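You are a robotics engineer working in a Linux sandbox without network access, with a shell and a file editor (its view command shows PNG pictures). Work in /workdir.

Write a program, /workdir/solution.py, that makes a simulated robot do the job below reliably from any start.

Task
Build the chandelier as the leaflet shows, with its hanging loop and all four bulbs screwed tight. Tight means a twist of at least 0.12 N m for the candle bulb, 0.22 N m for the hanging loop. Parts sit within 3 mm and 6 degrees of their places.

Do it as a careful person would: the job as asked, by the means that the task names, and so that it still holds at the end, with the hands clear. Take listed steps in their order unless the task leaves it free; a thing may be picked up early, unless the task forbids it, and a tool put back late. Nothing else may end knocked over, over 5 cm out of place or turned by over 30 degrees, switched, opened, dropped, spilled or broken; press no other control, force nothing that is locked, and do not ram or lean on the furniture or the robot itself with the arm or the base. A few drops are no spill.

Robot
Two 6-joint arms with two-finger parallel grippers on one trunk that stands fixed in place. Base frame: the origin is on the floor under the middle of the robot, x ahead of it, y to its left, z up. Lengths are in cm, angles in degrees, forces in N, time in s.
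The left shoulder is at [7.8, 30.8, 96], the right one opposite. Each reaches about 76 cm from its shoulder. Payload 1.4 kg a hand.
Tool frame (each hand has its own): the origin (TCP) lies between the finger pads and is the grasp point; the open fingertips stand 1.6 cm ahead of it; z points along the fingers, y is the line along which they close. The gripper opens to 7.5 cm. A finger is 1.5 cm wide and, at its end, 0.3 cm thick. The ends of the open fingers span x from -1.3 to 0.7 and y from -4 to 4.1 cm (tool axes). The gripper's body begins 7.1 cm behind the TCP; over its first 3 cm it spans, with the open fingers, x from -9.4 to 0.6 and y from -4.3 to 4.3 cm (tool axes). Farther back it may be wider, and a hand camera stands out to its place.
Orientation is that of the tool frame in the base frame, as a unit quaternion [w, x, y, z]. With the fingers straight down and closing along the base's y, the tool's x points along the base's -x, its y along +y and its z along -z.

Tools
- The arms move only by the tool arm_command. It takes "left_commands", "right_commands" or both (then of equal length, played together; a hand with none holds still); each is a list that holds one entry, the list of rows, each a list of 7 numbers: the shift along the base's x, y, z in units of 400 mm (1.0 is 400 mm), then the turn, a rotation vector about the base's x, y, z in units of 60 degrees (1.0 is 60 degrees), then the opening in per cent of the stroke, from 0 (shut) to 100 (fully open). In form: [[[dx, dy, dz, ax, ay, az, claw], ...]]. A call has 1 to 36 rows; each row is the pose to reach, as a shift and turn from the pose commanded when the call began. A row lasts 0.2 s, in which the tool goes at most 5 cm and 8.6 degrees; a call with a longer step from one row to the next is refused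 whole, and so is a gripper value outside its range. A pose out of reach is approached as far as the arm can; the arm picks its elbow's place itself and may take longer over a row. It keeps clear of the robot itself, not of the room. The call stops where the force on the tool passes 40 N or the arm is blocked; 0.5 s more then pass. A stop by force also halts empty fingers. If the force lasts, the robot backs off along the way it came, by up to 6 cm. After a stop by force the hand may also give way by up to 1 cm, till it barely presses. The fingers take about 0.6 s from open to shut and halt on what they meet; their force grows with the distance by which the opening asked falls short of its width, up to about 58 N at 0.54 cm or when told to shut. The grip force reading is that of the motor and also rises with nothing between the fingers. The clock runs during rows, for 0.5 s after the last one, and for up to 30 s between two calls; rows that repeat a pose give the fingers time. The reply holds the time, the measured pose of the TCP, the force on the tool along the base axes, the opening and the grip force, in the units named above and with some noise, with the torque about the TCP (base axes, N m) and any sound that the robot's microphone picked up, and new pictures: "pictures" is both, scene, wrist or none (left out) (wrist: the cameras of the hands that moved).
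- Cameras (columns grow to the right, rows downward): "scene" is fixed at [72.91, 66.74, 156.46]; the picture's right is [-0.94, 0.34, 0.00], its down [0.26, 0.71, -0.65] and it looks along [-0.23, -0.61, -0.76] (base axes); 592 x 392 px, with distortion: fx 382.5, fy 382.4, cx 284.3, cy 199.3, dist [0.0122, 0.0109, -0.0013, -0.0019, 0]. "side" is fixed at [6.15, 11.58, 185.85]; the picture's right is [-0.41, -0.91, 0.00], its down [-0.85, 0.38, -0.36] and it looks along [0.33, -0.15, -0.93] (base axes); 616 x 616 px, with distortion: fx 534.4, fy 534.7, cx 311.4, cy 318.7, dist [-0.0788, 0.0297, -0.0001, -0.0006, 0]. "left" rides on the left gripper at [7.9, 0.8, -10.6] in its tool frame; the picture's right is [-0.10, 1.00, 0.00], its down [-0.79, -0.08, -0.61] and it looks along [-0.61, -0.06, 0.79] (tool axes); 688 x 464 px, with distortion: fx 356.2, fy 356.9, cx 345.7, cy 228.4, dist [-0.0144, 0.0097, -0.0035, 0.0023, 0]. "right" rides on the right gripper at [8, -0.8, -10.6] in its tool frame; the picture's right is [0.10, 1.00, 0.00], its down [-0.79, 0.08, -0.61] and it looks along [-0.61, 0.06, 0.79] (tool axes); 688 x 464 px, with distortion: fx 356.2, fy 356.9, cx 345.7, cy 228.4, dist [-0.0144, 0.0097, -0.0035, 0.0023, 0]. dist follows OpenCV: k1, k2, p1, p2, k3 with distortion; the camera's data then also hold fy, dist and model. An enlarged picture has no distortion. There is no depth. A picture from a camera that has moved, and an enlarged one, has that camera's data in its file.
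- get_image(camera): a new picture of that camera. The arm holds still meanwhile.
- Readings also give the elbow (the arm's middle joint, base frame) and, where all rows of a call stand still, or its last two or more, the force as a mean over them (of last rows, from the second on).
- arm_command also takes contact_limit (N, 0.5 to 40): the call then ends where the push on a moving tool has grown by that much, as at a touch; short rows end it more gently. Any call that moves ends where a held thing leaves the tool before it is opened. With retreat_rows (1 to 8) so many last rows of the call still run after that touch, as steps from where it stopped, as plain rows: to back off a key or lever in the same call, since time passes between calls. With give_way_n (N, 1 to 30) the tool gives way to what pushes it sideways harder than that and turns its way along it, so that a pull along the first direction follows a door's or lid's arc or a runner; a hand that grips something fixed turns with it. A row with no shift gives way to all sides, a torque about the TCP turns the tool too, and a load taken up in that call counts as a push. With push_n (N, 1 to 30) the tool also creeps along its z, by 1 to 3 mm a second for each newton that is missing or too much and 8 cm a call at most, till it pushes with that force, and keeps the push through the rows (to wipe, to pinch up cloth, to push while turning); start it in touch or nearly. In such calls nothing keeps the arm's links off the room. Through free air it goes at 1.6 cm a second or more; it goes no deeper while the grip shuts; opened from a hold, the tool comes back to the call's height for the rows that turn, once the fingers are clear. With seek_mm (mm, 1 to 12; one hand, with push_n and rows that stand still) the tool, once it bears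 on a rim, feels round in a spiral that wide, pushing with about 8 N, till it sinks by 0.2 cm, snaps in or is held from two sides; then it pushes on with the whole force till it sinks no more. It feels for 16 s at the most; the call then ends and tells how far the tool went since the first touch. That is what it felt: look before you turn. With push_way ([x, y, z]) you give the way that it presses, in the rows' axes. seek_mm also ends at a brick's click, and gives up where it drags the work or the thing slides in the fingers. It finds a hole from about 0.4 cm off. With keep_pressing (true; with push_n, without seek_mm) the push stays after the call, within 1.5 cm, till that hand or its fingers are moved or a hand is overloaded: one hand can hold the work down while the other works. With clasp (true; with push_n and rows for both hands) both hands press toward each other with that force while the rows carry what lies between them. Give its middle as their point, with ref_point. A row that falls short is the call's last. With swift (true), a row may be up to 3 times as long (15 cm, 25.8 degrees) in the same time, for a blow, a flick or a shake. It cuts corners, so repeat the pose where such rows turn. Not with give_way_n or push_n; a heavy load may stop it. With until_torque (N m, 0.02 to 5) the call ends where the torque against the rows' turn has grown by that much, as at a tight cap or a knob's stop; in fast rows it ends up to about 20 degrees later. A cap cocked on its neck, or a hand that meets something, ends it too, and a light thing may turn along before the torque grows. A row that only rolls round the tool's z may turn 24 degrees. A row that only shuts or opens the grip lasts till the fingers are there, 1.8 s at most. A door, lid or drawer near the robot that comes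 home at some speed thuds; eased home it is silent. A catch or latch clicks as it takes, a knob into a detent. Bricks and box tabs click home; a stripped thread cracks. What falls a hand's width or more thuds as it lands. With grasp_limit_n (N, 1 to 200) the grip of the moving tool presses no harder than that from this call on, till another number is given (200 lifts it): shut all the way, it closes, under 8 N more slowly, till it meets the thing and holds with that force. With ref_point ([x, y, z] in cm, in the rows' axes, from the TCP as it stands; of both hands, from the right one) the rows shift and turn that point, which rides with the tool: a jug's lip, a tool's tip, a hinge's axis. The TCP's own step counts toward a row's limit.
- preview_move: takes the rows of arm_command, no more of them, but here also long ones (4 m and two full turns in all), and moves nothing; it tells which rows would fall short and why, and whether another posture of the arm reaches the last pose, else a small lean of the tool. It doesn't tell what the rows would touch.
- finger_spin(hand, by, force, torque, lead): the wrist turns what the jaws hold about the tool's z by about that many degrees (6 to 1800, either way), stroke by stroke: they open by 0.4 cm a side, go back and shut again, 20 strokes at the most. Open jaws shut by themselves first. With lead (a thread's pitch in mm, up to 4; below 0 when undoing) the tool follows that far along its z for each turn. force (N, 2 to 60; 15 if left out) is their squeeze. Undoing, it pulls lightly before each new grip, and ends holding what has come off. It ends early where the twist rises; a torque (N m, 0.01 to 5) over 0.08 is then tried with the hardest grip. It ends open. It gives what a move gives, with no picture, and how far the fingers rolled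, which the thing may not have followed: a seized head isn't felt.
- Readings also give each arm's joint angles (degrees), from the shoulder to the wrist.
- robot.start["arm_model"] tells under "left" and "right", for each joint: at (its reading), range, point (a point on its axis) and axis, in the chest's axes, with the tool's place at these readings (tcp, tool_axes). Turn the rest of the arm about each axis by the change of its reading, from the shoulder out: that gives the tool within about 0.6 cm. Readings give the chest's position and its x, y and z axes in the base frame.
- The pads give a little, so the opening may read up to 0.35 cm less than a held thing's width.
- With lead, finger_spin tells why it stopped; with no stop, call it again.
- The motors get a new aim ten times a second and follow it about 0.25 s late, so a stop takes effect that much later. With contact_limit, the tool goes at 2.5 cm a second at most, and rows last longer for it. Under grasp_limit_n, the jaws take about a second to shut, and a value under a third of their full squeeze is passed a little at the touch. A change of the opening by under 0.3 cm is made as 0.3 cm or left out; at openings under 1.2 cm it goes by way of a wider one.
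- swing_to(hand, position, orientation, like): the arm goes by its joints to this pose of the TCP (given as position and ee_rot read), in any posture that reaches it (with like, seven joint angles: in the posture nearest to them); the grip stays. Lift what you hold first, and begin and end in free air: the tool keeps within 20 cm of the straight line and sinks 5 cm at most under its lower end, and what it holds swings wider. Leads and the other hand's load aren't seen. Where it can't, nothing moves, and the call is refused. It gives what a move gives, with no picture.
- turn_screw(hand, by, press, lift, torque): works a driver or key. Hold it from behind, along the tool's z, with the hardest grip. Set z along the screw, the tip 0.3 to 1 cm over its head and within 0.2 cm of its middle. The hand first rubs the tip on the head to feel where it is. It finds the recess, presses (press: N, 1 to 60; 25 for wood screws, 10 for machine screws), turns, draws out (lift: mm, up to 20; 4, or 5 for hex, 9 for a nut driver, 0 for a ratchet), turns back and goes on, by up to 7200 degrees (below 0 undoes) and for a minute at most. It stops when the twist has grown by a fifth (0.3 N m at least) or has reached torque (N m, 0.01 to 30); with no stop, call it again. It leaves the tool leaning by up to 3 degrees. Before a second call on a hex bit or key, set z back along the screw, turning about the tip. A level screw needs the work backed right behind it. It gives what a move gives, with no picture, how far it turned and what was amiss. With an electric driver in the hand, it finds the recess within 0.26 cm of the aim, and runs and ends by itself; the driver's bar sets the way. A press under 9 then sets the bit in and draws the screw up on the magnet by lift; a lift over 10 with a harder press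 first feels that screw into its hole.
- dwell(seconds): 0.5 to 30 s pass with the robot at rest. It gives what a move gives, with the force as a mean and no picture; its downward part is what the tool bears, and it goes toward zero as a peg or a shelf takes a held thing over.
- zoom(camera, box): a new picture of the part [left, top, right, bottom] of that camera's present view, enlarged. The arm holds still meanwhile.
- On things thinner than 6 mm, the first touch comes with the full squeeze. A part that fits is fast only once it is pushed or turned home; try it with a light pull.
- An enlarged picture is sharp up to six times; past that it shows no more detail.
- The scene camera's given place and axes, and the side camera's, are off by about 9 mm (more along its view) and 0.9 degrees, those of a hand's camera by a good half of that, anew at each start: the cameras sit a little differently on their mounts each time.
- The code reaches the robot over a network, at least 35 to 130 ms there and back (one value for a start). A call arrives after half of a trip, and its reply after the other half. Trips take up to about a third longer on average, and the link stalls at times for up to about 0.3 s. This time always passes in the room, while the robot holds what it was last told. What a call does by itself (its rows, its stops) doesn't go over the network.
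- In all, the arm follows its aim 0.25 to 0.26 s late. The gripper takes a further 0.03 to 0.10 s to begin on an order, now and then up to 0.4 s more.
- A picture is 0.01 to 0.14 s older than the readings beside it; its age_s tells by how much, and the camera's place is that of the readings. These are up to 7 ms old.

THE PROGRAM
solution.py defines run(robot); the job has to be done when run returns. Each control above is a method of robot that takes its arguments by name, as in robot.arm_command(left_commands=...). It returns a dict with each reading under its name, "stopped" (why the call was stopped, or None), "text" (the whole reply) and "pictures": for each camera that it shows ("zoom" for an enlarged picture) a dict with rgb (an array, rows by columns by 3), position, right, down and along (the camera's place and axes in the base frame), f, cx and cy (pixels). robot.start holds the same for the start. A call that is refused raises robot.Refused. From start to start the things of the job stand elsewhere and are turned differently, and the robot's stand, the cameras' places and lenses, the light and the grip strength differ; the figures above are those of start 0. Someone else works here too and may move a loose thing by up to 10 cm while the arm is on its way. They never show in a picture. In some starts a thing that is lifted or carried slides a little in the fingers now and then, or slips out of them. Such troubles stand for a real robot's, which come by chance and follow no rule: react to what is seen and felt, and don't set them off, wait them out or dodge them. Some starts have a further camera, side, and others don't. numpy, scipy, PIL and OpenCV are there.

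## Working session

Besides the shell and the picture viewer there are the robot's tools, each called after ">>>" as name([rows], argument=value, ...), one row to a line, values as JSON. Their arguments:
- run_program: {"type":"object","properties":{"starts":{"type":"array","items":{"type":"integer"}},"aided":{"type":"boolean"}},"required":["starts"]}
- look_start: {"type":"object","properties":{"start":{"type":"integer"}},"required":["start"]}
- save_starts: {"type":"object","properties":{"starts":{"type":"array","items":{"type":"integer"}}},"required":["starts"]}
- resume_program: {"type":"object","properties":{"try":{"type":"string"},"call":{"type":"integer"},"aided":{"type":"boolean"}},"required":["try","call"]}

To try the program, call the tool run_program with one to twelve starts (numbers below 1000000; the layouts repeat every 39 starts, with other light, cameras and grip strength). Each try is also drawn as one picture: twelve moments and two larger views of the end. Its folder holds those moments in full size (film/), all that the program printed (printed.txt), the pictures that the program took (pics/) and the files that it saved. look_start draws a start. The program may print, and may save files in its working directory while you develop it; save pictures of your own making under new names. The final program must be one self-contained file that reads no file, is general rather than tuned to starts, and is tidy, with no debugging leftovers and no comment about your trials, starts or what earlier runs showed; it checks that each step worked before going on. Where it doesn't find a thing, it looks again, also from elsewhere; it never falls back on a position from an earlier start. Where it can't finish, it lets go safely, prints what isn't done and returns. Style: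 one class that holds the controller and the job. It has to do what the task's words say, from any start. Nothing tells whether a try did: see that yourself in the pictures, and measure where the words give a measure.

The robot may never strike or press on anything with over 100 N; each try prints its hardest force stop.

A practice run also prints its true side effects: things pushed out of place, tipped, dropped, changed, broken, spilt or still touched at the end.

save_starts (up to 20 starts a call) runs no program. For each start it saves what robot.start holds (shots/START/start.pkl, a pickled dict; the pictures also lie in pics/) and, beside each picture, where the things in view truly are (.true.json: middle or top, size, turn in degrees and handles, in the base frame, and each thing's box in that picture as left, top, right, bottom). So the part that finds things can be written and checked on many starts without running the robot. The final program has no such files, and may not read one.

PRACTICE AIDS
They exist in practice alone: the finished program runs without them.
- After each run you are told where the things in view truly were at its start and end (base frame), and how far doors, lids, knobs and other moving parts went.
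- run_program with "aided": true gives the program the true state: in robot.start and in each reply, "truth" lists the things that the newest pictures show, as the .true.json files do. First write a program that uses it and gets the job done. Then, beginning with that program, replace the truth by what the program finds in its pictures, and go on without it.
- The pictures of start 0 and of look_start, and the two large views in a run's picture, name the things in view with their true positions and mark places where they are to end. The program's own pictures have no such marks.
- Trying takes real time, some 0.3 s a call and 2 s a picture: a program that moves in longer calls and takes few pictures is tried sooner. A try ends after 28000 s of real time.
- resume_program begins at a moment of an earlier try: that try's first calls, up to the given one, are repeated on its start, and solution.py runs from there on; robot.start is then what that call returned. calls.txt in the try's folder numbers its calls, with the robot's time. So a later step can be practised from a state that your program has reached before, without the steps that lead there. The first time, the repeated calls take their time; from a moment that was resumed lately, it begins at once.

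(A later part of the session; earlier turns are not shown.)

```bash
cd /workdir; cat src/i_look.py
```

```text
    # ------------------------------------------------------------ looking

    def look(self, hand, at=None, half=5.0):
        """A view by a hand's camera: the whole picture, or an enlarged one that spans half (cm) round a point."""
        arm = self.arms[hand]
        if at is None:
            picture = self.call("get_image", camera=hand)["pictures"][hand]
        else:
            lens = arm.lens
            lens.frame = camera_pose(hand, self.joints(hand), arm.errors, arm.play)
            pixel, depth = project(lens, at)
            span = lens.size * min(half * lens.f / depth / lens.size[1], 0.5)
            pixel = np.clip(pixel, span, lens.size - span)
            picture = self.call("zoom", camera=hand, box=[round(v) for v in np.r_[pixel - span, pixel + span]])["pictures"]["zoom"]
        view = view_of(picture)
        view.hand, view.play, view.opening = hand, arm.play, self.state[hand + "_opening"]
        arm.mounts.append(gap(inverse(self.read(hand)) @ view.frame, MOUNT[hand]))
        view.joints = joints_for(hand, view.frame @ inverse(nudge(MOUNT[hand], np.mean(arm.mounts, 0))))
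        view.mount = nudge(MOUNT[hand], arm.errors[15:])
        view.frame = camera_pose(hand, view.joints, arm.errors, arm.play)
        block_view(view, self.things)
        return view

    def look_at(self, point, distance=30.0, hands=SIDE):
        """Take a camera to some place from which it sees a point from about this distance, and look."""
        choices = []
        for hand in hands:
            axes = aim(self.random.uniform(-180, 180, 300), self.random.uniform(-25, 55, 300))
            rays = axes @ unit([-0.31, 0, 0.95]) * distance * self.random.uniform(0.8, 1.3, (300, 1))
            tools = poses(point - rays - axes @ MOUNT[hand][:3, 3], axes)
            costs = self.stand_costs(hand, tools, [0], self.arms[hand].opening, self.things, 2.0)
            costs += 6 * np.abs(unit(rays)[:, 2] + 0.88) + self.random.uniform(0, 1, 300) + self.arms[hand].parked
            choices.append((costs.min(), hand, tools[costs.argmin()]))
        cost, hand, tool = min(choices, key=lambda choice: choice[0])
        if np.isinf(cost):
            return None
        self.travel(hand, tool)
        return self.look(hand)

    def missing(self, sorts=AT_START):
        """The kinds of which not all are known."""
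        return [sort for sort in sorts if sum(item.kind is sort for item in self.things) < sort.count]

    def search(self, views, sorts, least, centres=None, fallen=False):
        """Add the missing things of these kinds that the views show. One that has fallen may also lie on the rack."""
        wanted = [(sort, rest) for sort in self.missing(sorts) for rest in sort.rests + sort.fallen * fallen]
        if centres is None:
            centres = list(itertools.product(np.arange(22, 80, TILE), np.arange(-64, 70, TILE)))
        self.admit(discover(views, self.things, wanted, centres, least) if wanted else ())
        wanted = [(sort, rest) for lost in self.missing(sorts) for sort, rest in ON_RACK if sort is lost]
        for rack in [item for item in self.things if item.kind is RACK and wanted and fallen]:
            found = discover(views, self.others(rack), wanted, tiles_round(rack), least, PROPPED)
            self.admit(item for item in found if -0.5 < overlap(item, rack) < 1.0)

    def admit(self, found):
        for item in found:
            if self.missing([item.kind]) and not self.off_table(item):
                self.things.append(item)

    def off_table(self, item, margin=-1.0):
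        """Whether a thing lies past the table's edges or within a margin of them, once these are known."""
        (x, y, _), table = middle_of(item), self.table
        return table.top == TABLE and min(x - table.near, y - table.right - 3, table.left - y - 3) < margin

    def weed(self, views):
        """Forget the things that the views do not bear out, and those that lie in a likelier one."""
        rate(views, self.things)
        kept = []
        for item in sorted(self.things, key=lambda item: -item.rating):
            if item.rating > 0.33 and not self.off_table(item) and all(overlap(item, other) < 0.8 for other in kept):
                kept.append(item)
        self.things = kept

    def comb(self, sorts, near, fallen=False):
        """Look all over the table, beginning near a point, till no thing of these kinds is missing."""
        xs = np.arange(self.table.near + 9, 75, 18)
        spots = [np.array([x, y, TABLE]) for x in xs for y in np.linspace(self.table.right + 10, self.table.left - 10, 6)]
        views = []
        for spot in [np.r_[near[:2], TABLE]] * 2 + sorted(spots, key=lambda spot: length(spot - near)):
            view = self.look_at(spot) if self.missing(sorts) else None
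            if view:
                views = views[-1:] + [view]
                self.search([view], sorts, 0.48, fallen=fallen)
                self.search(views, sorts, 0.4, [spot], fallen)
        return not self.missing(sorts)

    def survey(self):
        """Look over the table with both hands: this finds the things and tells the errors of the arms."""
        views, errors = [], {hand: arm.errors for hand, arm in self.arms.items()}
        covariance = {hand: np.diag(ERROR_SPREAD ** 2) for hand in SIDE}
        for hand, posture in itertools.product(SIDE, SURVEY):
            self.travel(hand, posture, 0.0)
            view = self.look(hand)
            slopes = camera_slopes(view, errors[hand])[1]
            register(view, self.things, slopes @ covariance[hand] @ slopes.T + np.diag((3 * SLACK) ** 2))
            views.append(view)
            for stage in range(2):
                trace(view, self.things, 7)
                covariance = adjust(views, self.things, errors)
                self.weed(views)
                if not stage:
                    self.search([view], AT_START, 0.48)
            view.maps.clear()
            self.arms[hand].errors = errors[hand]
        for play in (5, 0):
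            for view in views:
                trace(view, self.things, play)
            adjust(views, self.things, errors)
            for item in self.things if play else ():
                polish(views_of(views, item), item)
        for hand in SIDE:
            self.arms[hand].errors = errors[hand]
        self.table = table_bounds(views)
        self.weed(views)
        self.search(views, AT_START, 0.36)
        self.things += find_leaflet(views, self.things)
        self.comb(AT_START, np.array([40.0, 0.0, TABLE]))
        for full in [item for item in self.things if item.kind is FULL_RACK]:
            rack = thing(RACK, full.frame)
            self.things = [item for item in self.things if item is not full] + [rack]
            self.things += [thing(ARM, rack.frame @ place, rack) for place in RACK_PLACES]
        self.hub = next((item for item in self.things if item.kind is HUB), None)
        return True

    def forget(self, item):
        self.things = [other for other in self.things if other is not item]

    def sight_loose(self, view, item):
        """Bring a loose thing's place up to date from a view. Returns whether it is there; if not, it is looked for."""
        before = item.frame
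        share = outline(view, item.shape, before, item).share
        polish([view], item, PROPPED if item.kind is ARM and not is_upright(before) else LOOSE, play=1.0)
        if item.rating > 0.4 and item.sightings > min(0.25, 0.6 * share):
            return True
        item.frame = before
        if item.seat:
            self.seats_in_doubt = True
            return False
        if item.holder and self.find_again(item.holder) and length(gap(item.frame, before)[:3]) > 0.7:
            return False
        self.forget(item)
        self.search([view], [item.kind], 0.42, tiles_round(item), True)
        self.comb([item.kind], middle_of(item), True)
        return False

    def sight_held(self, hand, views):
        """Measure in some views how the hand holds its thing. Returns whether they show it."""
        arm, sort = self.arms[hand], self.arms[hand].item.kind
        grip = np.array(sort.grips[0][0], float)
        pivot = carry(arm.held, grip)
        inner = [Record(**{**vars(view), "frame": view.mount}) for view in views]
        for view in inner:
            block_view(view, [])
        rolls = np.outer((0, -5, 5) if sort is BULB else (0,), np.cross(Y, arm.held[:3, 2]))
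        slips = [pose(grip - slide * Z, turn(Z * spin)) @ pose(-grip)
                 for slide in (0.0, 0.8) for spin in ((0, -9, 9) if sort.period else (0,))]
        usual = max(rating_of(inner, sort.shape, arm.held)[1], 0.1)

        def fits(angles, slips, play):
            for angle, roll, slip in itertools.product(angles, rolls, slips):
                start = pose(pivot, turn(Y * angle + roll)) @ pose(-pivot) @ arm.held @ slip
                held, rating, share = best_fit(inner, sort.shape, [start], IN_HAND, pivot=grip, play=play)
                yield Record(held=held, rating=rating, worth=rating * min(share / usual, 0.9) ** 0.7 - 0.04 * (play > 1))

        best = max(fits((0, -6, 6), slips[:1], 0.6), key=lambda found: found.worth)
        fair = 0.58 if sort is ARM and arm.wary else 0.42
        for angles, enough in ((range(-18, 19, 6), fair), ((-40, -32, -25, 25, 32, 40), 0.33)):
            if best.rating < enough:
                best = max(best, *fits(angles, slips, 1.2), key=lambda found: found.worth)
        if best.rating > 0.3:
            arm.held, arm.item.frame = best.held, self.tool(hand) @ best.held
        return best.rating > 0.3

    def group(self, base=None):
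        """A holder or an arm with all that is on it; for the hub, the whole chandelier."""
        base = base or self.hub
        return [base] + [item for item in self.things
                         if item.holder is base or item.seat and (base is self.hub or self.base_of(item.seat) is base)]

    def base_of(self, place):
        return place.base.part if place.base else self.hub

    def shape_of(self, base, views):
        """The shape of a base's whole group. The views are told that only the other things hide it."""
        group = self.group(base)
        for view in views:
            block_view(view, [item for item in self.things if not any(item is member for member in group)])
        return union(*[moved(item.shape, inverse(base.frame) @ item.frame) for item in group])

    def sight_base(self, views, base, point, starts=(), play=0.8):
        """Measure in some views where the hub, an arm or a holder stands, most closely near a point.

        It is sought from the starts, if any, or else where it stood. Returns its pose as these views have it,
        or None if they show that it is not there."""
        group, whole, frame = self.group(base), self.shape_of(base, views), base.frame
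        back, drawn = inverse(frame), outline(views[0], whole, frame)
        pivot = carry(back, point)
        if starts or len(drawn.pixels) > 30:
            fits = [best_fit(views, whole, starts or [frame], STANDS, COARSE[2:] + FINE[3:], pivot=pivot, play=some)
                    for some in ((play,) if drawn.share > 0.4 or starts else (play, 0.0))]
            frame, rating, _ = max(fits, key=lambda result: result[1])
            sure = 0.34 - 0.005 * len(group)
            if rating < (sure if drawn.share > 0.5 or starts else 0.14):
                return None
            level = pose(np.r_[carry(frame, pivot)[:2], point[2]], turn(Z * heading(frame[:3, 0]))) @ pose(-pivot)
            for item in group if rating > sure and (starts or drawn.share > 0.12) else ():
                item.frame = level @ back @ item.frame
        for view in views:
            block_view(view, self.things)
        return fit(views, base.shape, frame, (0.06, 0.06, 0.04, 0.05, 0.05, 0.3), FINE[3:], base, pivot)

    def find_again(self, base):
        """Look for the hub or a holder, first where it stood and then all round. Returns the view that shows it, if any."""
        point, angles = np.r_[middle_of(base)[:2], TABLE], np.arange(-45, 45, 5)
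        for distance in (34, 34, 40, 46):
            view = self.look_at(point + 4 * Z, distance)
            if view:
                turned = [spun(base.frame, point, angle) for angle in angles]
                if self.sight_base([view], base, point, turned, 3.0) is not None:
                    return view
                whole = self.shape_of(base, [view])
                places = likeliest([(view, *open_field(view))], whole, turned, floor_grid(13))
                shifts = [carry(frame @ inverse(base.frame), point) - point for frame, _ in places]
                if self.sight_base([view], base, point, [pose(shift) @ frame for shift in shifts for frame in turned]) is not None:
                    return view
        return None

    def find_chandelier(self):
        """Look for the chandelier where it has got to, and then for each of its arms."""
        view = self.find_again(self.hub)
        if not view:
            raise Setback("the chandelier is not where it stood")
        for place in (place for place in self.steps[0] if place.part):
            self.sight_base([view], place.part, middle_of(place.part))

    def find_seats(self):
        """Forget how the arms were seen to sit in the hub, and look for the chandelier anew."""
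        for place in (place for place in self.steps[0] if place.part):
            change = self.seat_pose(place) @ inverse(place.part.frame)
            for item in self.group(place.part):
                item.frame = change @ item.frame
        self.find_chandelier()
        self.seats_in_doubt = False

    def height_of(self, view, item):
        """How far above its seat a view shows a part; None if it does not show it there."""
        place, base = item.seat, self.base_of(item.seat)
        item.seat = None
        frame = self.sight_base([view], base, middle_of(item))
        item.seat = place
        if frame is None:
            return None
        seated = pose((frame @ place.frame)[:3, 3], item.frame[:3, :3])
        starts = [raised(seated, lift) for lift in np.arange(0, min(place.mouth, 5.0), 0.5)]
        spread = (0.06, 0.06, 0.5, 1.0, 1.0, 2.0 if place.kind is ARM else 15.0)
        found, rating, share = best_fit([view], item.shape, starts, spread, FINE, item, pivot=np.zeros(3))
        if rating < 0.45 and place.kind is LOOP:
            starts = [spun(start, start[:3, 3], yaw) for start in starts for yaw in range(0, 180, 20)]
            found, rating, share = best_fit([view], item.shape, starts, spread, FINE, item, pivot=np.zeros(3))
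        if rating < 0.3 or share < 0.15:
            return None
        axes = turn(Z * heading(found[:3, 0]))
        item.frame = pose(self.seat_pose(place)[:3, 3] + found[:3, 3] - seated[:3, 3], axes)
        return found[2, 3] - seated[2, 3]

    def inspect(self, item, expected=0.0):
        """How far above its seat a part is. Unless the first look shows what is expected, more are taken."""
        heights = []
        for attempt in range(4):
            hand = min(SIDE, key=lambda hand: self.arms[hand].parked)
            view = self.look_at(middle_of(item), 24) if attempt else self.look(hand)
            height = self.height_of(view, item) if view else None
            heights += [] if height is None else [height]
            if len(heights) > 1 or heights and abs(heights[0] - expected) < 0.2:
                return min(heights, key=lambda height: abs(height - expected))
            if attempt == 1 and not heights:
                self.find_seats()
        return heights[0] if heights else None
```

```bash
cd /workdir; cat src/e_parts.py src/f_map.py
```

```text
# ---------------------------------------------------------------- the kit

TABLE = 74.0
ON_TABLE = (1.0, 1.0, 0.01, 0.02, 0.02, 10.0)
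LOOSE = (1.0, 1.0, 0.1, 0.3, 0.3, 10.0)
PROPPED = (1.0, 1.0, 0.5, 5.0, 5.0, 10.0)
STANDS = (0.6, 0.6, 0.15, 0.3, 0.3, 2.0)
IN_HAND = (0.3, 0.1, 0.3, 1.5, 6.0, 2.0)
HUB_TOP, STEM_TOP, SLOT_AT = 3.56, 18.4, 3.0
TUBE_AT, TUBE_TOP, TENON_FOOT = 9.6, 12.2, 1.5
RACK_TOP, RACK_PITCH, BLOCK_TOP, BLOCK_HOLE_AT = 0.6, 5.2, 1.9, 3.2
PIN = 1.39
# A thread: the twist (N m) that it needs, its pitch, the turns (degrees) that take it home, and the squeeze (N) for it.
LOOP_THREAD = Record(twist=0.22, pitch=0.18, home=1440, squeeze=40)
BULB_THREAD = Record(twist=0.12, pitch=0.26, home=1080, squeeze=28)
RACK_PLACES = [pose([0, (k - 1.5) * RACK_PITCH, RACK_TOP]) for k in range(4)]
BLOCK_HOLES = [pose(turn(Z * 90 * k) @ (X + Y) * BLOCK_HOLE_AT) for k in range(4)]


def lying(along, height, dip, roll=0.0):
    """The rest of a part on its side: the point along its axis lies at this height and the axis dips toward x."""
    return pose(height * Z, turn(Y * (90 + dip)) @ turn(Z * roll)) @ pose(-along * Z)


def kind(name, count, shape, rests, period=0, grips=(), squeeze=40, weight=0.0, tip=(0, 0, 0), peg=False, fallen=(),
         tone=(0.0, 9.0), yaws=None, wide=0.0):
    """A sort of thing. It looks the same when turned about its z by the period, or by any angle if that is 0.

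    It is found in one of its rests, or in a fallen one after a mishap. A grip is the point on an upright axis
    where the pads meet it, how far ahead of the TCP that lies, and its width there. Squeeze and weight are in N.
    The tip is the middle of the face that meets its seat first: the end of a peg, or else the mouth of a bore.
    The tone bounds its lightness as a share of the table's, and the yaws how it may be turned.
    It is given as wide if it is wider above its grip.
    """
    return Record(name=name, count=count, shape=shape, rests=rests, period=period, grips=grips, squeeze=squeeze,
                  weight=weight, tip=np.array(tip, float), peg=peg, fallen=list(fallen), tone=tone, yaws=yaws,
                  wide=wide, grasps=None)


def hub_shape():
    corners = [(SLOT_AT + 1.03 * a, 0.63 * b, HUB_TOP) for a, b in ((-1, -1), (1, -1), (1, 1), (-1, 1))]
    slot = [line(corners[k - 1], corners[k], Z, 8 if k % 2 else 5) for k in range(4)]
    return union(lathe([(0, 0), (5.17, 0), (5.17, HUB_TOP), (0, HUB_TOP)], [1, 2]),
                 lathe([(0, HUB_TOP), (0.49, HUB_TOP), (0.49, STEM_TOP - 1.2), (0.49, STEM_TOP - 0.6), (0.49, STEM_TOP),
                        (0, STEM_TOP)], []), marks(ring(0.49, STEM_TOP, 20)),
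                 *[marks(*slot, frame=pose(axes=turn(Z * 90 * k))) for k in range(4)])


def arm_shape():
    tube = pose(TUBE_AT * X)
    profile = [(0, 0), (0.88, 0), (0.88, 5.17), (1.35, 5.17), (1.35, 5.57), (0.88, 5.57), (0.88, TUBE_TOP),
               (0.62, TUBE_TOP), (0.62, 10.9), (0, 10.9)]
    return union(lathe(profile, [1, 3, 4, 5, 6, 7], tube), marks(ring(0.88, 10.6), frame=tube),
                 box((-0.95, -0.575, 3.65), (TUBE_AT, 0.575, 4.75)), box((-1.0, -0.57, TENON_FOOT), (1.0, 0.57, 3.65)))


def loop_shape():
    angles = np.radians(np.arange(15, 360, 30))
    return union(lathe([(0.55, 0), (1.36, 0), (1.36, 2.0), (0, 2.0), (0, 1.3), (0.55, 1.3)], [0, 1, 2]),
                 lathe(np.c_[1.68 + 0.37 * np.cos(angles), 0.37 * np.sin(angles)], [], pose(3.58 * Z, turn(X * 90))))


def block_shape():
    hole = ring(0.67, BLOCK_TOP)
    hole[:, 6:9] = Z
    return union(box((-5.5, -5.5, 0), (5.5, 5.5, BLOCK_TOP)), *[marks(hole, frame=place) for place in BLOCK_HOLES])


def rack_shape():
    pockets = [hull(list(itertools.product((-1.8, 1.8), (y - 1.4, y + 1.4), (0, 3.0))))
               for y in (np.arange(4) - 1.5) * RACK_PITCH]
    return union(box((-2.5, -10.3, 0), (10.8, 10.3, RACK_TOP)), *pockets)


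def round_shape(profile, creases):
    return union(lathe(profile, creases))


STANDING = [np.eye(4)]
HUB = kind("hub", 1, hub_shape(), STANDING, 90, [((0, 0, z), 0.0, 0.98) for z in (13.5, 16.0, 9.0)], 200)
ARM = kind("arm", 4, arm_shape(), [pose(RACK_TOP * Z - 5 * X)], 360,
           [((TUBE_AT, 0, 10.2), 0.0, 1.76), ((TUBE_AT, 0, 11.0), 0.3, 1.76), ((TUBE_AT, 0, 9.0), 1.05, 1.76)],
           200, 1.3, TENON_FOOT * Z, True, [lying(6.1, 1.1, 0.0, roll) @ pose(-5.5 * X) for roll in (93, -93)])
COVER = kind("hub cover", 1,
             round_shape([(0.57, 0), (4.39, 0), (4.39, 0.39), (1.6, 1.3), (1.6, 3.0), (0.57, 3.0)], [1, 2, 3, 4, 5]),
             STANDING, 0, [((0, 0, 2.4), 0.7, 3.2)], weight=1.0)
COLUMN = kind("oak column", 1,
              round_shape([(0.57, 0), (1.21, 0), (1.74, 1.46), (2.0, 2.92), (1.61, 5.36), (1.2, 7.8), (0.57, 7.8)],
                          [0, 1, 5, 6]),
              STANDING, 0, [((0, 0, 2.92), 0.2, 4.0)], weight=0.4, fallen=[lying(2.92, 2.0, 9.0)])
COLLAR = kind("brass collar", 1, round_shape([(0.57, 0), (1.8, 0), (1.8, 1.09), (0.9, 1.6), (0.57, 1.6)], [0, 1, 2, 4]),
              STANDING, 0, [((0, 0, 0.9), 0.9, 3.6), ((0, 0, 1.1), 1.0, 3.6)], weight=0.4)
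LOOP = kind("hanging loop", 1, loop_shape(), [lying(2.5, 1.11, 15.7, 90.0)], 180, [((0, 0, 0.85), 0.5, 2.72)],
            weight=0.4, fallen=STANDING, tone=(0.0, 0.58), wide=4.1)
CUP = kind("candle cup", 4,
           round_shape([(0.97, 0), (2.32, 0), (2.65, 0.75), (2.65, 1.7), (2.34, 1.7), (2.34, 1.2), (0.97, 1.2)],
                       [0, 1, 3, 4, 5, 6]),
           STANDING, 0, [((0, 0, 1.3), 0.7, 5.3)], weight=0.4)
SLEEVE = kind("candle sleeve", 4, round_shape([(0.97, 0), (1.25, 0), (1.25, 5.2), (0.97, 5.2)], [0, 1, 2, 3]),
              STANDING, 0, [((0, 0, 3.0), 0.0, 2.5), ((0, 0, 3.0), 0.8, 2.5)], 20, 0.1, fallen=[lying(2.6, 1.25, 0.0)])
BULB = kind("candle bulb", 4,
            union(lathe([(0, 0), (0.5, 0), (0.5, PIN), (0.9, PIN), (1.455, 2.78), (1.67, 4.0), (1.62, 5.2), (1.31, 6.5),
                         (0.77, 8.0), (0.15, 9.1), (0, 9.1)], [1, 2, 3]), marks(blunt_ring(0.15, 9.1, 36))),
            [lying(4.5, 1.64, 2.6)], 0, [((0, 0, 4.4), 0.4, 3.34), ((0, 0, 4.4), 0.9, 3.34)], 42, 0.25, peg=True,
            tone=(0.7, 9.0))
BLOCK = kind("bulb block", 1, block_shape(), STANDING, 90)
RACK = kind("rack", 1, rack_shape(), STANDING, 360)
FULL_RACK = kind("rack of arms", 1, union(RACK.shape, *[moved(ARM.shape, place) for place in RACK_PLACES]),
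                 [pose(-5 * X)], 360)
LEAFLET = kind("leaflet", 1, union(box((0, -21.1, 0), (0.3, 21.1, 31.4), 1.5)), [pose(0.2 * Z, turn(Y * 30))], 360,
               yaws=(-16, 16))
AT_START = (HUB, FULL_RACK, COVER, COLUMN, COLLAR, LOOP, CUP, SLEEVE, BULB, BLOCK)
# How parts lie that have fallen onto the rack: on its base, or an arm with one end on its pockets.
ON_RACK = [(sort, raised(rest, RACK_TOP)) for sort in (ARM, CUP, SLEEVE, BULB) for rest in sort.rests + sort.fallen]
ON_RACK += [(ARM, lying(6.1, 2.4, 0.0, roll) @ pose(-5.5 * X)) for roll in (75, 105, -75, -105)]


def seat(sort, base, frame, mouth, drops=(), thread=None):
    """A part's place in the frame of its base, which is the hub or the part on another seat.

    The part first meets the base when it is higher by the mouth. It is let go at one of the drops above its place,
    or where its thread begins."""
    return Record(kind=sort, base=base, frame=frame, mouth=mouth, drops=drops or (mouth - 0.5,), thread=thread,
                  part=None, effort=0.0, tries=0, turned=0.0, done=False, seen=False)


def leaflet_steps():
    """The seats in the leaflet's order, step by step."""
    def on_stem(sort, height, *more):
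        return [seat(sort, None, pose(height * Z), STEM_TOP - height, *more)]

    def on_tubes(sort, height, *more):
        return [seat(sort, arm, pose([TUBE_AT, 0, height]), TUBE_TOP - height, *more) for arm in arms]

    arms = [seat(ARM, None, pose(axes=turn(Z * 90 * k)) @ pose(SLOT_AT * X), HUB_TOP - TENON_FOOT, (0.0,)) for k in range(4)]
    return [arms, on_stem(COVER, 4.75, (0.8, 2.6, 4.4)), on_stem(COLUMN, 7.75, (0.5, 2.2)), on_stem(COLLAR, 15.55, (0.4,)),
            on_stem(LOOP, 17.15, (), LOOP_THREAD), on_tubes(CUP, 5.57, (0.5, 1.8)), on_tubes(SLEEVE, 6.77, (0.5, 1.8)),
            on_tubes(BULB, TUBE_TOP - 1.36, (), BULB_THREAD)]


def thing(sort, frame, holder=None):
    """A thing of a kind: loose, standing in a holder, or on a seat of the chandelier."""
    return Record(kind=sort, shape=sort.shape, frame=frame, holder=holder, seat=None, rating=0.0, sightings=0.0)


def middle_of(item):
    return carry(item.frame, item.shape.middle)


def overlap(one, other):
    """How deep two things lie in each other; below zero, about how far they are apart."""
    apart = length(middle_of(one) - middle_of(other))
    if apart > one.shape.radius + other.shape.radius + FIELD_REACH or one.holder is other or other.holder is one:
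        return -FIELD_REACH
    room = [distance_to(b.shape, carry(inverse(b.frame) @ a.frame, np.vstack([a.shape.skin, a.shape.middle]))).min()
            for a, b in ((one, other), (other, one))]
    return -min(*room, apart - 2.0)


def is_upright(frame):
    return abs(frame[2, 2]) > 0.95


def is_round(sort, frame):
    """Whether turning the thing about the vertical changes nothing."""
    return not sort.period and is_upright(frame)


# ---------------------------------------------------------------- the hands

MOUNT = {"left": pose([7.952, 0.755, -10.654], turn([-28.4, -31.38, 91.76])),
         "right": pose([7.961, -0.774, -10.623], turn([-30.57, -27.7, 81.11]))}


def hand_shape(opening):
    """What the hand hides from its own camera."""
    finger = np.array([(-0.8, 0, 1.7), (0.9, 0, 1.7), (0.9, 0.7, 1.7), (-0.8, 0.7, 1.7), (0.9, 0, -7), (0.9, 3.3, -7),
                       (-9.5, 0, -5.3), (-9.5, 3, -5.3), (0.9, 1.2, -1.3)]) + (opening / 2 - 0.15) * Y
    return union(hull(finger), hull(finger * (1, -1, 1)), hull(list(itertools.product((-9.6, 0.8), (-7, 7), (-6.3, -12)))))


# ---------------------------------------------------------------- finding things

SLACK = np.array([0.05, 0.05, 0.05, 0.08, 0.08, 0.08])
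TILE = 16.0


def camera_pose(hand, joints, errors, play):
    return true_tool(hand, joints, errors, play) @ nudge(MOUNT[hand], errors[15:])


def camera_slopes(view, errors):
    """The camera's pose for a view by the arm's errors, and how it changes with each of them."""
    frame = camera_pose(view.hand, view.joints, errors, view.play)
    changed = [camera_pose(view.hand, view.joints, errors + 1e-3 * step, view.play) for step in np.eye(len(errors))]
    turns = np.array(changed)[:, :3, :3] @ frame[:3, :3].T
    shifts = np.array(changed)[:, :3, 3] - frame[:3, 3]
    return frame, np.c_[shifts, np.degrees(turns[:, (2, 0, 1), (1, 2, 0)])].T / 1e-3


def block_view(view, things):
    """Tell a view what may hide things from it."""
    view.blockers = [Record(shape=hand_shape(view.opening), frame=view.frame @ inverse(view.mount))] + list(things)


def register(view, things, covariance):
    """Move a view's camera, as far as its covariance allows, till the known things lie on their edges."""
    block_view(view, things)
    drawings = [(item, outline(view, item.shape, item.frame, item)) for item in things]
    if sum(len(drawn.pixels) for _, drawn in drawings) < 30:
        return
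    points = np.vstack([carry(item.frame, drawn.points) for item, drawn in drawings])
    drawn = Record(pixels=project(view, points)[0], across=np.vstack([drawn.across for _, drawn in drawings]))
    start, prior = view.frame, np.linalg.inv(covariance)

    def pull_toward(offset, weight):
        lever = -leverage(view, points, drawn.across, view.frame[:3, 3])
        weighted = lever.T * weight
        step = np.linalg.solve(prior + weighted @ lever, weighted @ offset - prior @ gap(view.frame, start))
        view.frame = nudge(view.frame, step)
        drawn.pixels = project(view, points)[0]

    lever = leverage(view, points, drawn.across, start[:3, 3])
    reach = np.clip(4 * np.sqrt(((lever @ covariance) * lever).sum(1).mean()), 14, 90)
    shrink, centre, choices = 3 if reach > 30 else 2, drawn.pixels.mean(0), []
    for angle in np.arange(-int(reach / 18), int(reach / 18) + 1) * 1.6:
        spin = turn(Z * angle)[:2, :2]
        turned = Record(pixels=(drawn.pixels - centre) @ spin.T + centre, across=drawn.across @ spin.T)
        shift, score = slide(view, turned, reach, shrink)
        choices.append((score, turned.pixels + shift))
    target = max(choices, key=lambda choice: choice[0])[1]
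    for _ in range(2):
        pull_toward(((target - drawn.pixels) * drawn.across).sum(1), 5 / len(points))
    for pixels in (9, 7, 6, 5, 4, 4, 3, 3, 2, 2):
        offset, weight = snap(view, drawn, pixels)
        pull_toward(offset, weight / pixels ** 2)


def trace(view, things, play=0):
    """Note in a view where it shows the edges of the things, and how well; each may be off by play pixels."""
    block_view(view, things)
    view.traces = []
    for item in things:
        drawn = outline(view, item.shape, item.frame, item)
        if drawn.share > 0.15 and len(drawn.pixels) >= 12 and drawn.scale > 4.5:
            if play:
                drawn.pixels += slide(view, drawn, play, 1)[0]
            offset, weight = snap(view, drawn, 2.5)
            view.traces.append(Record(item=item, points=drawn.points, across=drawn.across, weight=weight,
                                      lines=(drawn.pixels * drawn.across).sum(1) + offset,
                                      support=support(view, drawn), share=drawn.share * min(1, drawn.scale / 9)))


def rate(views, things):
    """Rate each thing by the support that it has over the views."""
    for item in things:
        traces = [(t.support, t.share) for view in views for t in view.traces if t.item is item]
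        supports, shares = np.reshape(traces, (-1, 2)).T
        item.sightings = shares.sum()
        item.rating = supports @ shares / (shares.sum() + 0.05)


def adjust(views, things, errors, rounds=3):
    """Bring the arms' errors, the views' cameras and the things' places into agreement with the traced edges.

    Returns the covariance of each arm's errors."""
    count = len(ERROR_MEAN)
    arms = {hand: np.arange(count) + count * k for k, hand in enumerate(SIDE)}
    places = {id(item): 2 * count + 6 * len(views) + 3 * k + np.arange(3) for k, item in enumerate(things)}
    size = 2 * count + 6 * len(views) + 3 * len(things)
    for later in range(rounds):
        stiffness, pull = np.eye(size) * 1e-2, np.zeros(size)

        def add(index, lever, weight, miss):
            stiffness[np.ix_(index, index)] += (lever.T * weight) @ lever
            pull[index] += (lever.T * weight) @ miss

        for hand, index in arms.items():
            add(index, np.eye(count), ERROR_SPREAD ** -2, ERROR_MEAN - errors[hand])
        for k, view in enumerate(views):
            camera = 2 * count + 6 * k + np.arange(6)
            expected, slopes = camera_slopes(view, errors[view.hand])
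            miss = gap(view.frame, expected)
            doubt = 1 + np.mean((miss / SLACK) ** 2) / 4 * (later > 0)
            add(np.r_[arms[view.hand], camera], np.c_[slopes, -np.eye(6)], SLACK ** -2 / doubt, miss)
            for t in view.traces:
                if id(t.item) in places and t.support > 0.15:
                    points = carry(t.item.frame, t.points)
                    miss = t.lines - (project(view, points)[0] * t.across).sum(1)
                    own = leverage(view, points, t.across, t.item.frame[:3, 3])[:, (0, 1, 5)]
                    own[:, 2] *= not is_round(t.item.kind, t.item.frame)
                    weight = t.weight * min(1, 40 / len(points)) / (1 + (miss / 1.5) ** 2)
                    lever = np.c_[-leverage(view, points, t.across, view.frame[:3, 3]), own]
                    add(np.r_[camera, places[id(t.item)]], lever, weight, miss)
        step = np.linalg.solve(stiffness, pull)
        for hand, index in arms.items():
            errors[hand] = errors[hand] + step[index]
        for k, view in enumerate(views):
            view.frame = nudge(view.frame, step[2 * count + 6 * k:][:6])
        for item in things:
            x, y, yaw = step[places[id(item)]]
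            item.frame = nudge(item.frame, np.array([x, y, 0, 0, 0, yaw]))
    held = np.linalg.inv(stiffness[:size - 3 * len(things), :size - 3 * len(things)])
    return {hand: held[np.ix_(index, index)] for hand, index in arms.items()}


def open_field(view):
    """A view's edges at about five pixels a cm, without those on or next to its blockers."""
    shrink = 2 if view.frame[2, 3] > TABLE + 26 else 3
    field = edge_field(view, shrink)
    v, u = np.mgrid[0:view.size[1]:6, 0:view.size[0]:6] + 2.5
    rays = np.c_[(np.c_[u.ravel(), v.ravel()] - view.centre) / view.f, np.ones(u.size)]
    free = in_sight(view, carry(view.frame, rays * 150), border=-6).reshape(u.shape).astype(np.float32)
    free = cv2.resize(cv2.erode(free, np.ones((3, 3))), None, fx=6 / shrink, fy=6 / shrink)
    return field * free[:field.shape[0], :field.shape[1], None], shrink


def wood_share(view, points):
    """The share of the points in a view's picture that lie on the table's colour."""
    pixels = project(view, points[in_sight(view, points)])[0]
    return sample(wood(view), pixels[None] / 4).mean() if len(pixels) > 3 else 0.0


def looks_right(view, item):
    """Whether a thing has the table around it and the lightness of its kind, or is too hidden to tell."""
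    drawn = outline(view, item.shape, item.frame, item)
    if drawn.share < 0.4:
        return True
    around = ring(item.shape.radius + 2, 0, 24)[:, :3] + np.r_[middle_of(item)[:2], TABLE]
    light = tones(view)[..., 0]
    table = np.median(light[2::4, 2::4][wood(view)[:light.shape[0] // 4, :light.shape[1] // 4] > 0.5])
    inside = np.median(sample(light, (drawn.pixels - 0.3 * drawn.scale * drawn.across)[None]))
    return wood_share(view, around) > 0.25 and item.kind.tone[0] < inside / table < item.kind.tone[1]


def floor_grid(reach):
    return np.mgrid[-reach:reach:0.5, -reach:reach:0.5, 0:1].reshape(3, -1).T


def tiles_round(item):
    return [middle_of(item)[:2] + TILE * np.array(tile) for tile in itertools.product((-0.5, 0.5), repeat=2)]


def likeliest(fields, shape, frames, shifts):
    """The three best places among the shifts of a shape's poses, and their support in some (view, field, shrink)."""
    sums = np.array([sum(np.array(evidence(*field, shape, frame, shifts)) for field in fields) for frame in frames])
    scores = sums[:, 0] / (sums[:, 1] + 0.3) * (sums[:, 1] > 0.45)
    for _ in range(3):
        turned, shifted = np.unravel_index(scores.argmax(), scores.shape)
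        yield pose(shifts[shifted]) @ frames[turned], scores[turned, shifted]
        scores[:, np.linalg.norm(shifts - shifts[shifted], axis=1) < 2.5] = 0


def guesses(views, things, wanted, centres, least):
    """Likely poses for the wanted (kind, rest) pairs in the tiles around the centres, where no known thing is."""
    fields = [open_field(view) for view in views]
    busy = [cv2.GaussianBlur(field[..., 0], (0, 0), 6) for field, _ in fields]
    grid, found = floor_grid(TILE / 2), []
    for centre in centres:
        centre = np.r_[centre[:2], TABLE]
        useful, worth = [], np.zeros(len(grid), bool)
        for view, (field, shrink), edges in zip(views, fields, busy):
            ray = centre - view.frame[:3, 3]
            pixels = project(view, centre + grid + 1.5 * Z)[0][None]
            lively = sample(edges, pixels / shrink, cv2.BORDER_CONSTANT)[0] > 0.06
            on_wood = sample(wood(view), pixels / 4, cv2.BORDER_CONSTANT).mean()
            if length(ray) < 66 and -ray[2] > 0.5 * length(ray) and lively.any() and on_wood > 0.1:
                useful.append((on_wood / length(ray), view, field, shrink))
                worth |= lively
        useful = [entry[1:] for entry in sorted(useful, key=lambda entry: -entry[0])[:4]]
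        worth &= (clearances((centre + grid + Z)[:, None], np.zeros(1), things) > 0.9).all(1)
        for sort, rest in wanted if worth.any() else ():
            span = sort.yaws or (0, sort.period if is_upright(rest) else 360)
            yaws = [0] if is_round(sort, rest) else np.arange(*span, min(15, 45 / sort.shape.radius))
            frames = [pose(centre, turn(Z * yaw)) @ rest for yaw in yaws]
            for frame, score in likeliest(useful, sort.shape, frames, grid[worth]):
                if score > least:
                    found.append(thing(sort, frame))
                    found[-1].rating = score
    return found


def views_of(views, item, count=4):
    """The nearest views that show a thing."""
    good = [view for view in views if in_sight(view, carry(item.frame, item.shape.skin[::3]), item).mean() > 0.3]
    return sorted(good, key=lambda view: length(view.frame[:3, 3] - middle_of(item)))[:count]


def polish(views, item, spread=ON_TABLE, play=0.0):
    """Fit a thing closely. It is also tried turned and, if it lies on its side, shifted and end for end."""
    frames = [item.frame]
    if item.kind is HUB and rating_of(views, item.shape, item.frame, item)[1] > 0.5:
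        frames += [spun(item.frame, middle_of(item), angle) for angle in (-36, -24, -12, 12, 24, 36)]
    if item.kind is FULL_RACK:
        frames += [item.frame @ pose(Y * shift) for shift in (-RACK_PITCH, RACK_PITCH)]
    if not is_upright(item.frame) and item.kind.yaws is None:
        along = unit(item.frame[:3, 2] * (1, 1, 0))
        frames += [pose(along * shift) @ spun(item.frame, middle_of(item), angle)
                   for angle, shift in ((-12, 0), (12, 0), (0, -0.8), (0, 0.8), (180, -0.4), (180, 0.4))]
    item.frame, item.rating, item.sightings = best_fit(views, item.shape, frames, spread, COARSE + FINE[3:6], item, play=play)


def discover(views, things, wanted, centres, least, spread=ON_TABLE):
    """Things of the wanted (kind, rest) pairs that the views show besides the known ones, the best first."""
    for view in views:
        block_view(view, things)
    rough = sorted(guesses(views, things, wanted, centres, 0.45 * least), key=lambda item: -item.rating)
    if any(sort is BULB for sort, _ in wanted):
        rough += [thing(BULB, raised(block.frame @ hole, BLOCK_TOP - PIN), block)
                  for block in things if block.kind is BLOCK for hole in BLOCK_HOLES]
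    if any(sort is ARM for sort, _ in wanted):
        rough += [thing(ARM, rack.frame @ place, rack) for rack in things if rack.kind is RACK for place in RACK_PLACES]
    found = []
    for item in rough:
        good = views_of(views, item)
        if good and (item.holder or sum(other.kind is item.kind for other, _ in found) < item.kind.count + 2):
            item.frame, item.rating, item.sightings = best_fit(good, item.shape, [item.frame], spread, COARSE)
            if item.rating * min(1, item.sightings / 0.8) > 0.75 * least:
                polish(good, item, spread)
            if item.rating * min(1, item.sightings / 0.8) > least and looks_right(good[0], item):
                found.append((item, good))
    kept = []
    for item, good in sorted(found, key=lambda entry: -entry[0].rating * entry[0].shape.radius ** 0.2):
        for view in good:
            block_view(view, list(things) + kept)
        apart = all(overlap(item, other) < 0.35 for other in list(things) + kept)
        if apart and rating_of(good, item.shape, item.frame)[1] > 0.65 * item.sightings:
            kept.append(item)
    return kept


def wood_votes(views, points):
    """For a grid of points: 1 where the views show wood, -1 where they show something else, 0 where unseen."""
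    votes = np.zeros(points.shape[:2])
    for view in views:
        seen = in_sight(view, points.reshape(-1, 3)).reshape(votes.shape)
        votes += seen * (2 * sample(wood(view), project(view, points)[0] / 4 - 0.375) - 1)
    return np.clip(votes, -1, 1)


def table_bounds(views):
    """The near edge and the two ends of the table."""
    xs, ys = np.arange(8.0, 56.0), np.arange(-90.0, 90.0)
    votes = wood_votes(views, np.dstack([*np.meshgrid(xs, ys, indexing="ij"), np.full((len(xs), len(ys)), TABLE)])) - 0.05
    along = np.cumsum(votes[xs > 30].sum(0))
    right, left = along[ys < 0].argmin(), (ys < 0).sum() + along[ys >= 0].argmax()
    near = np.cumsum(votes[:, right:left].sum(1)).argmin()
    return Record(near=xs[near] + 0.5, right=ys[right] + 0.5, left=ys[left] + 0.5, top=TABLE)


def find_leaflet(views, things):
    """The leaflet, if it shows. Its edges give its plane, and the wood beside it gives its two ends."""
    centres = [(x, y) for x in (58, 58 + TILE) for y in np.arange(-1.5, 2) * TILE]
    found = discover(views, things, [(LEAFLET, LEAFLET.rests[0])], centres, 0.2)[:1]
    for leaflet in found:
        for view in views:
            block_view(view, things)
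        shifts = np.arange(-45, 45.1, 0.5)
        votes = wood_votes(views, carry(leaflet.frame, [[(0, y, z) for y in shifts] for z in (1, 2, 3)])).sum(0)
        leaflet.frame = leaflet.frame @ pose(Y * shifts[np.convolve(votes, np.ones(4 * 21 + 1), "same").argmin()])
        polish(views_of(views, leaflet), leaflet, play=0.8)
    return found
```

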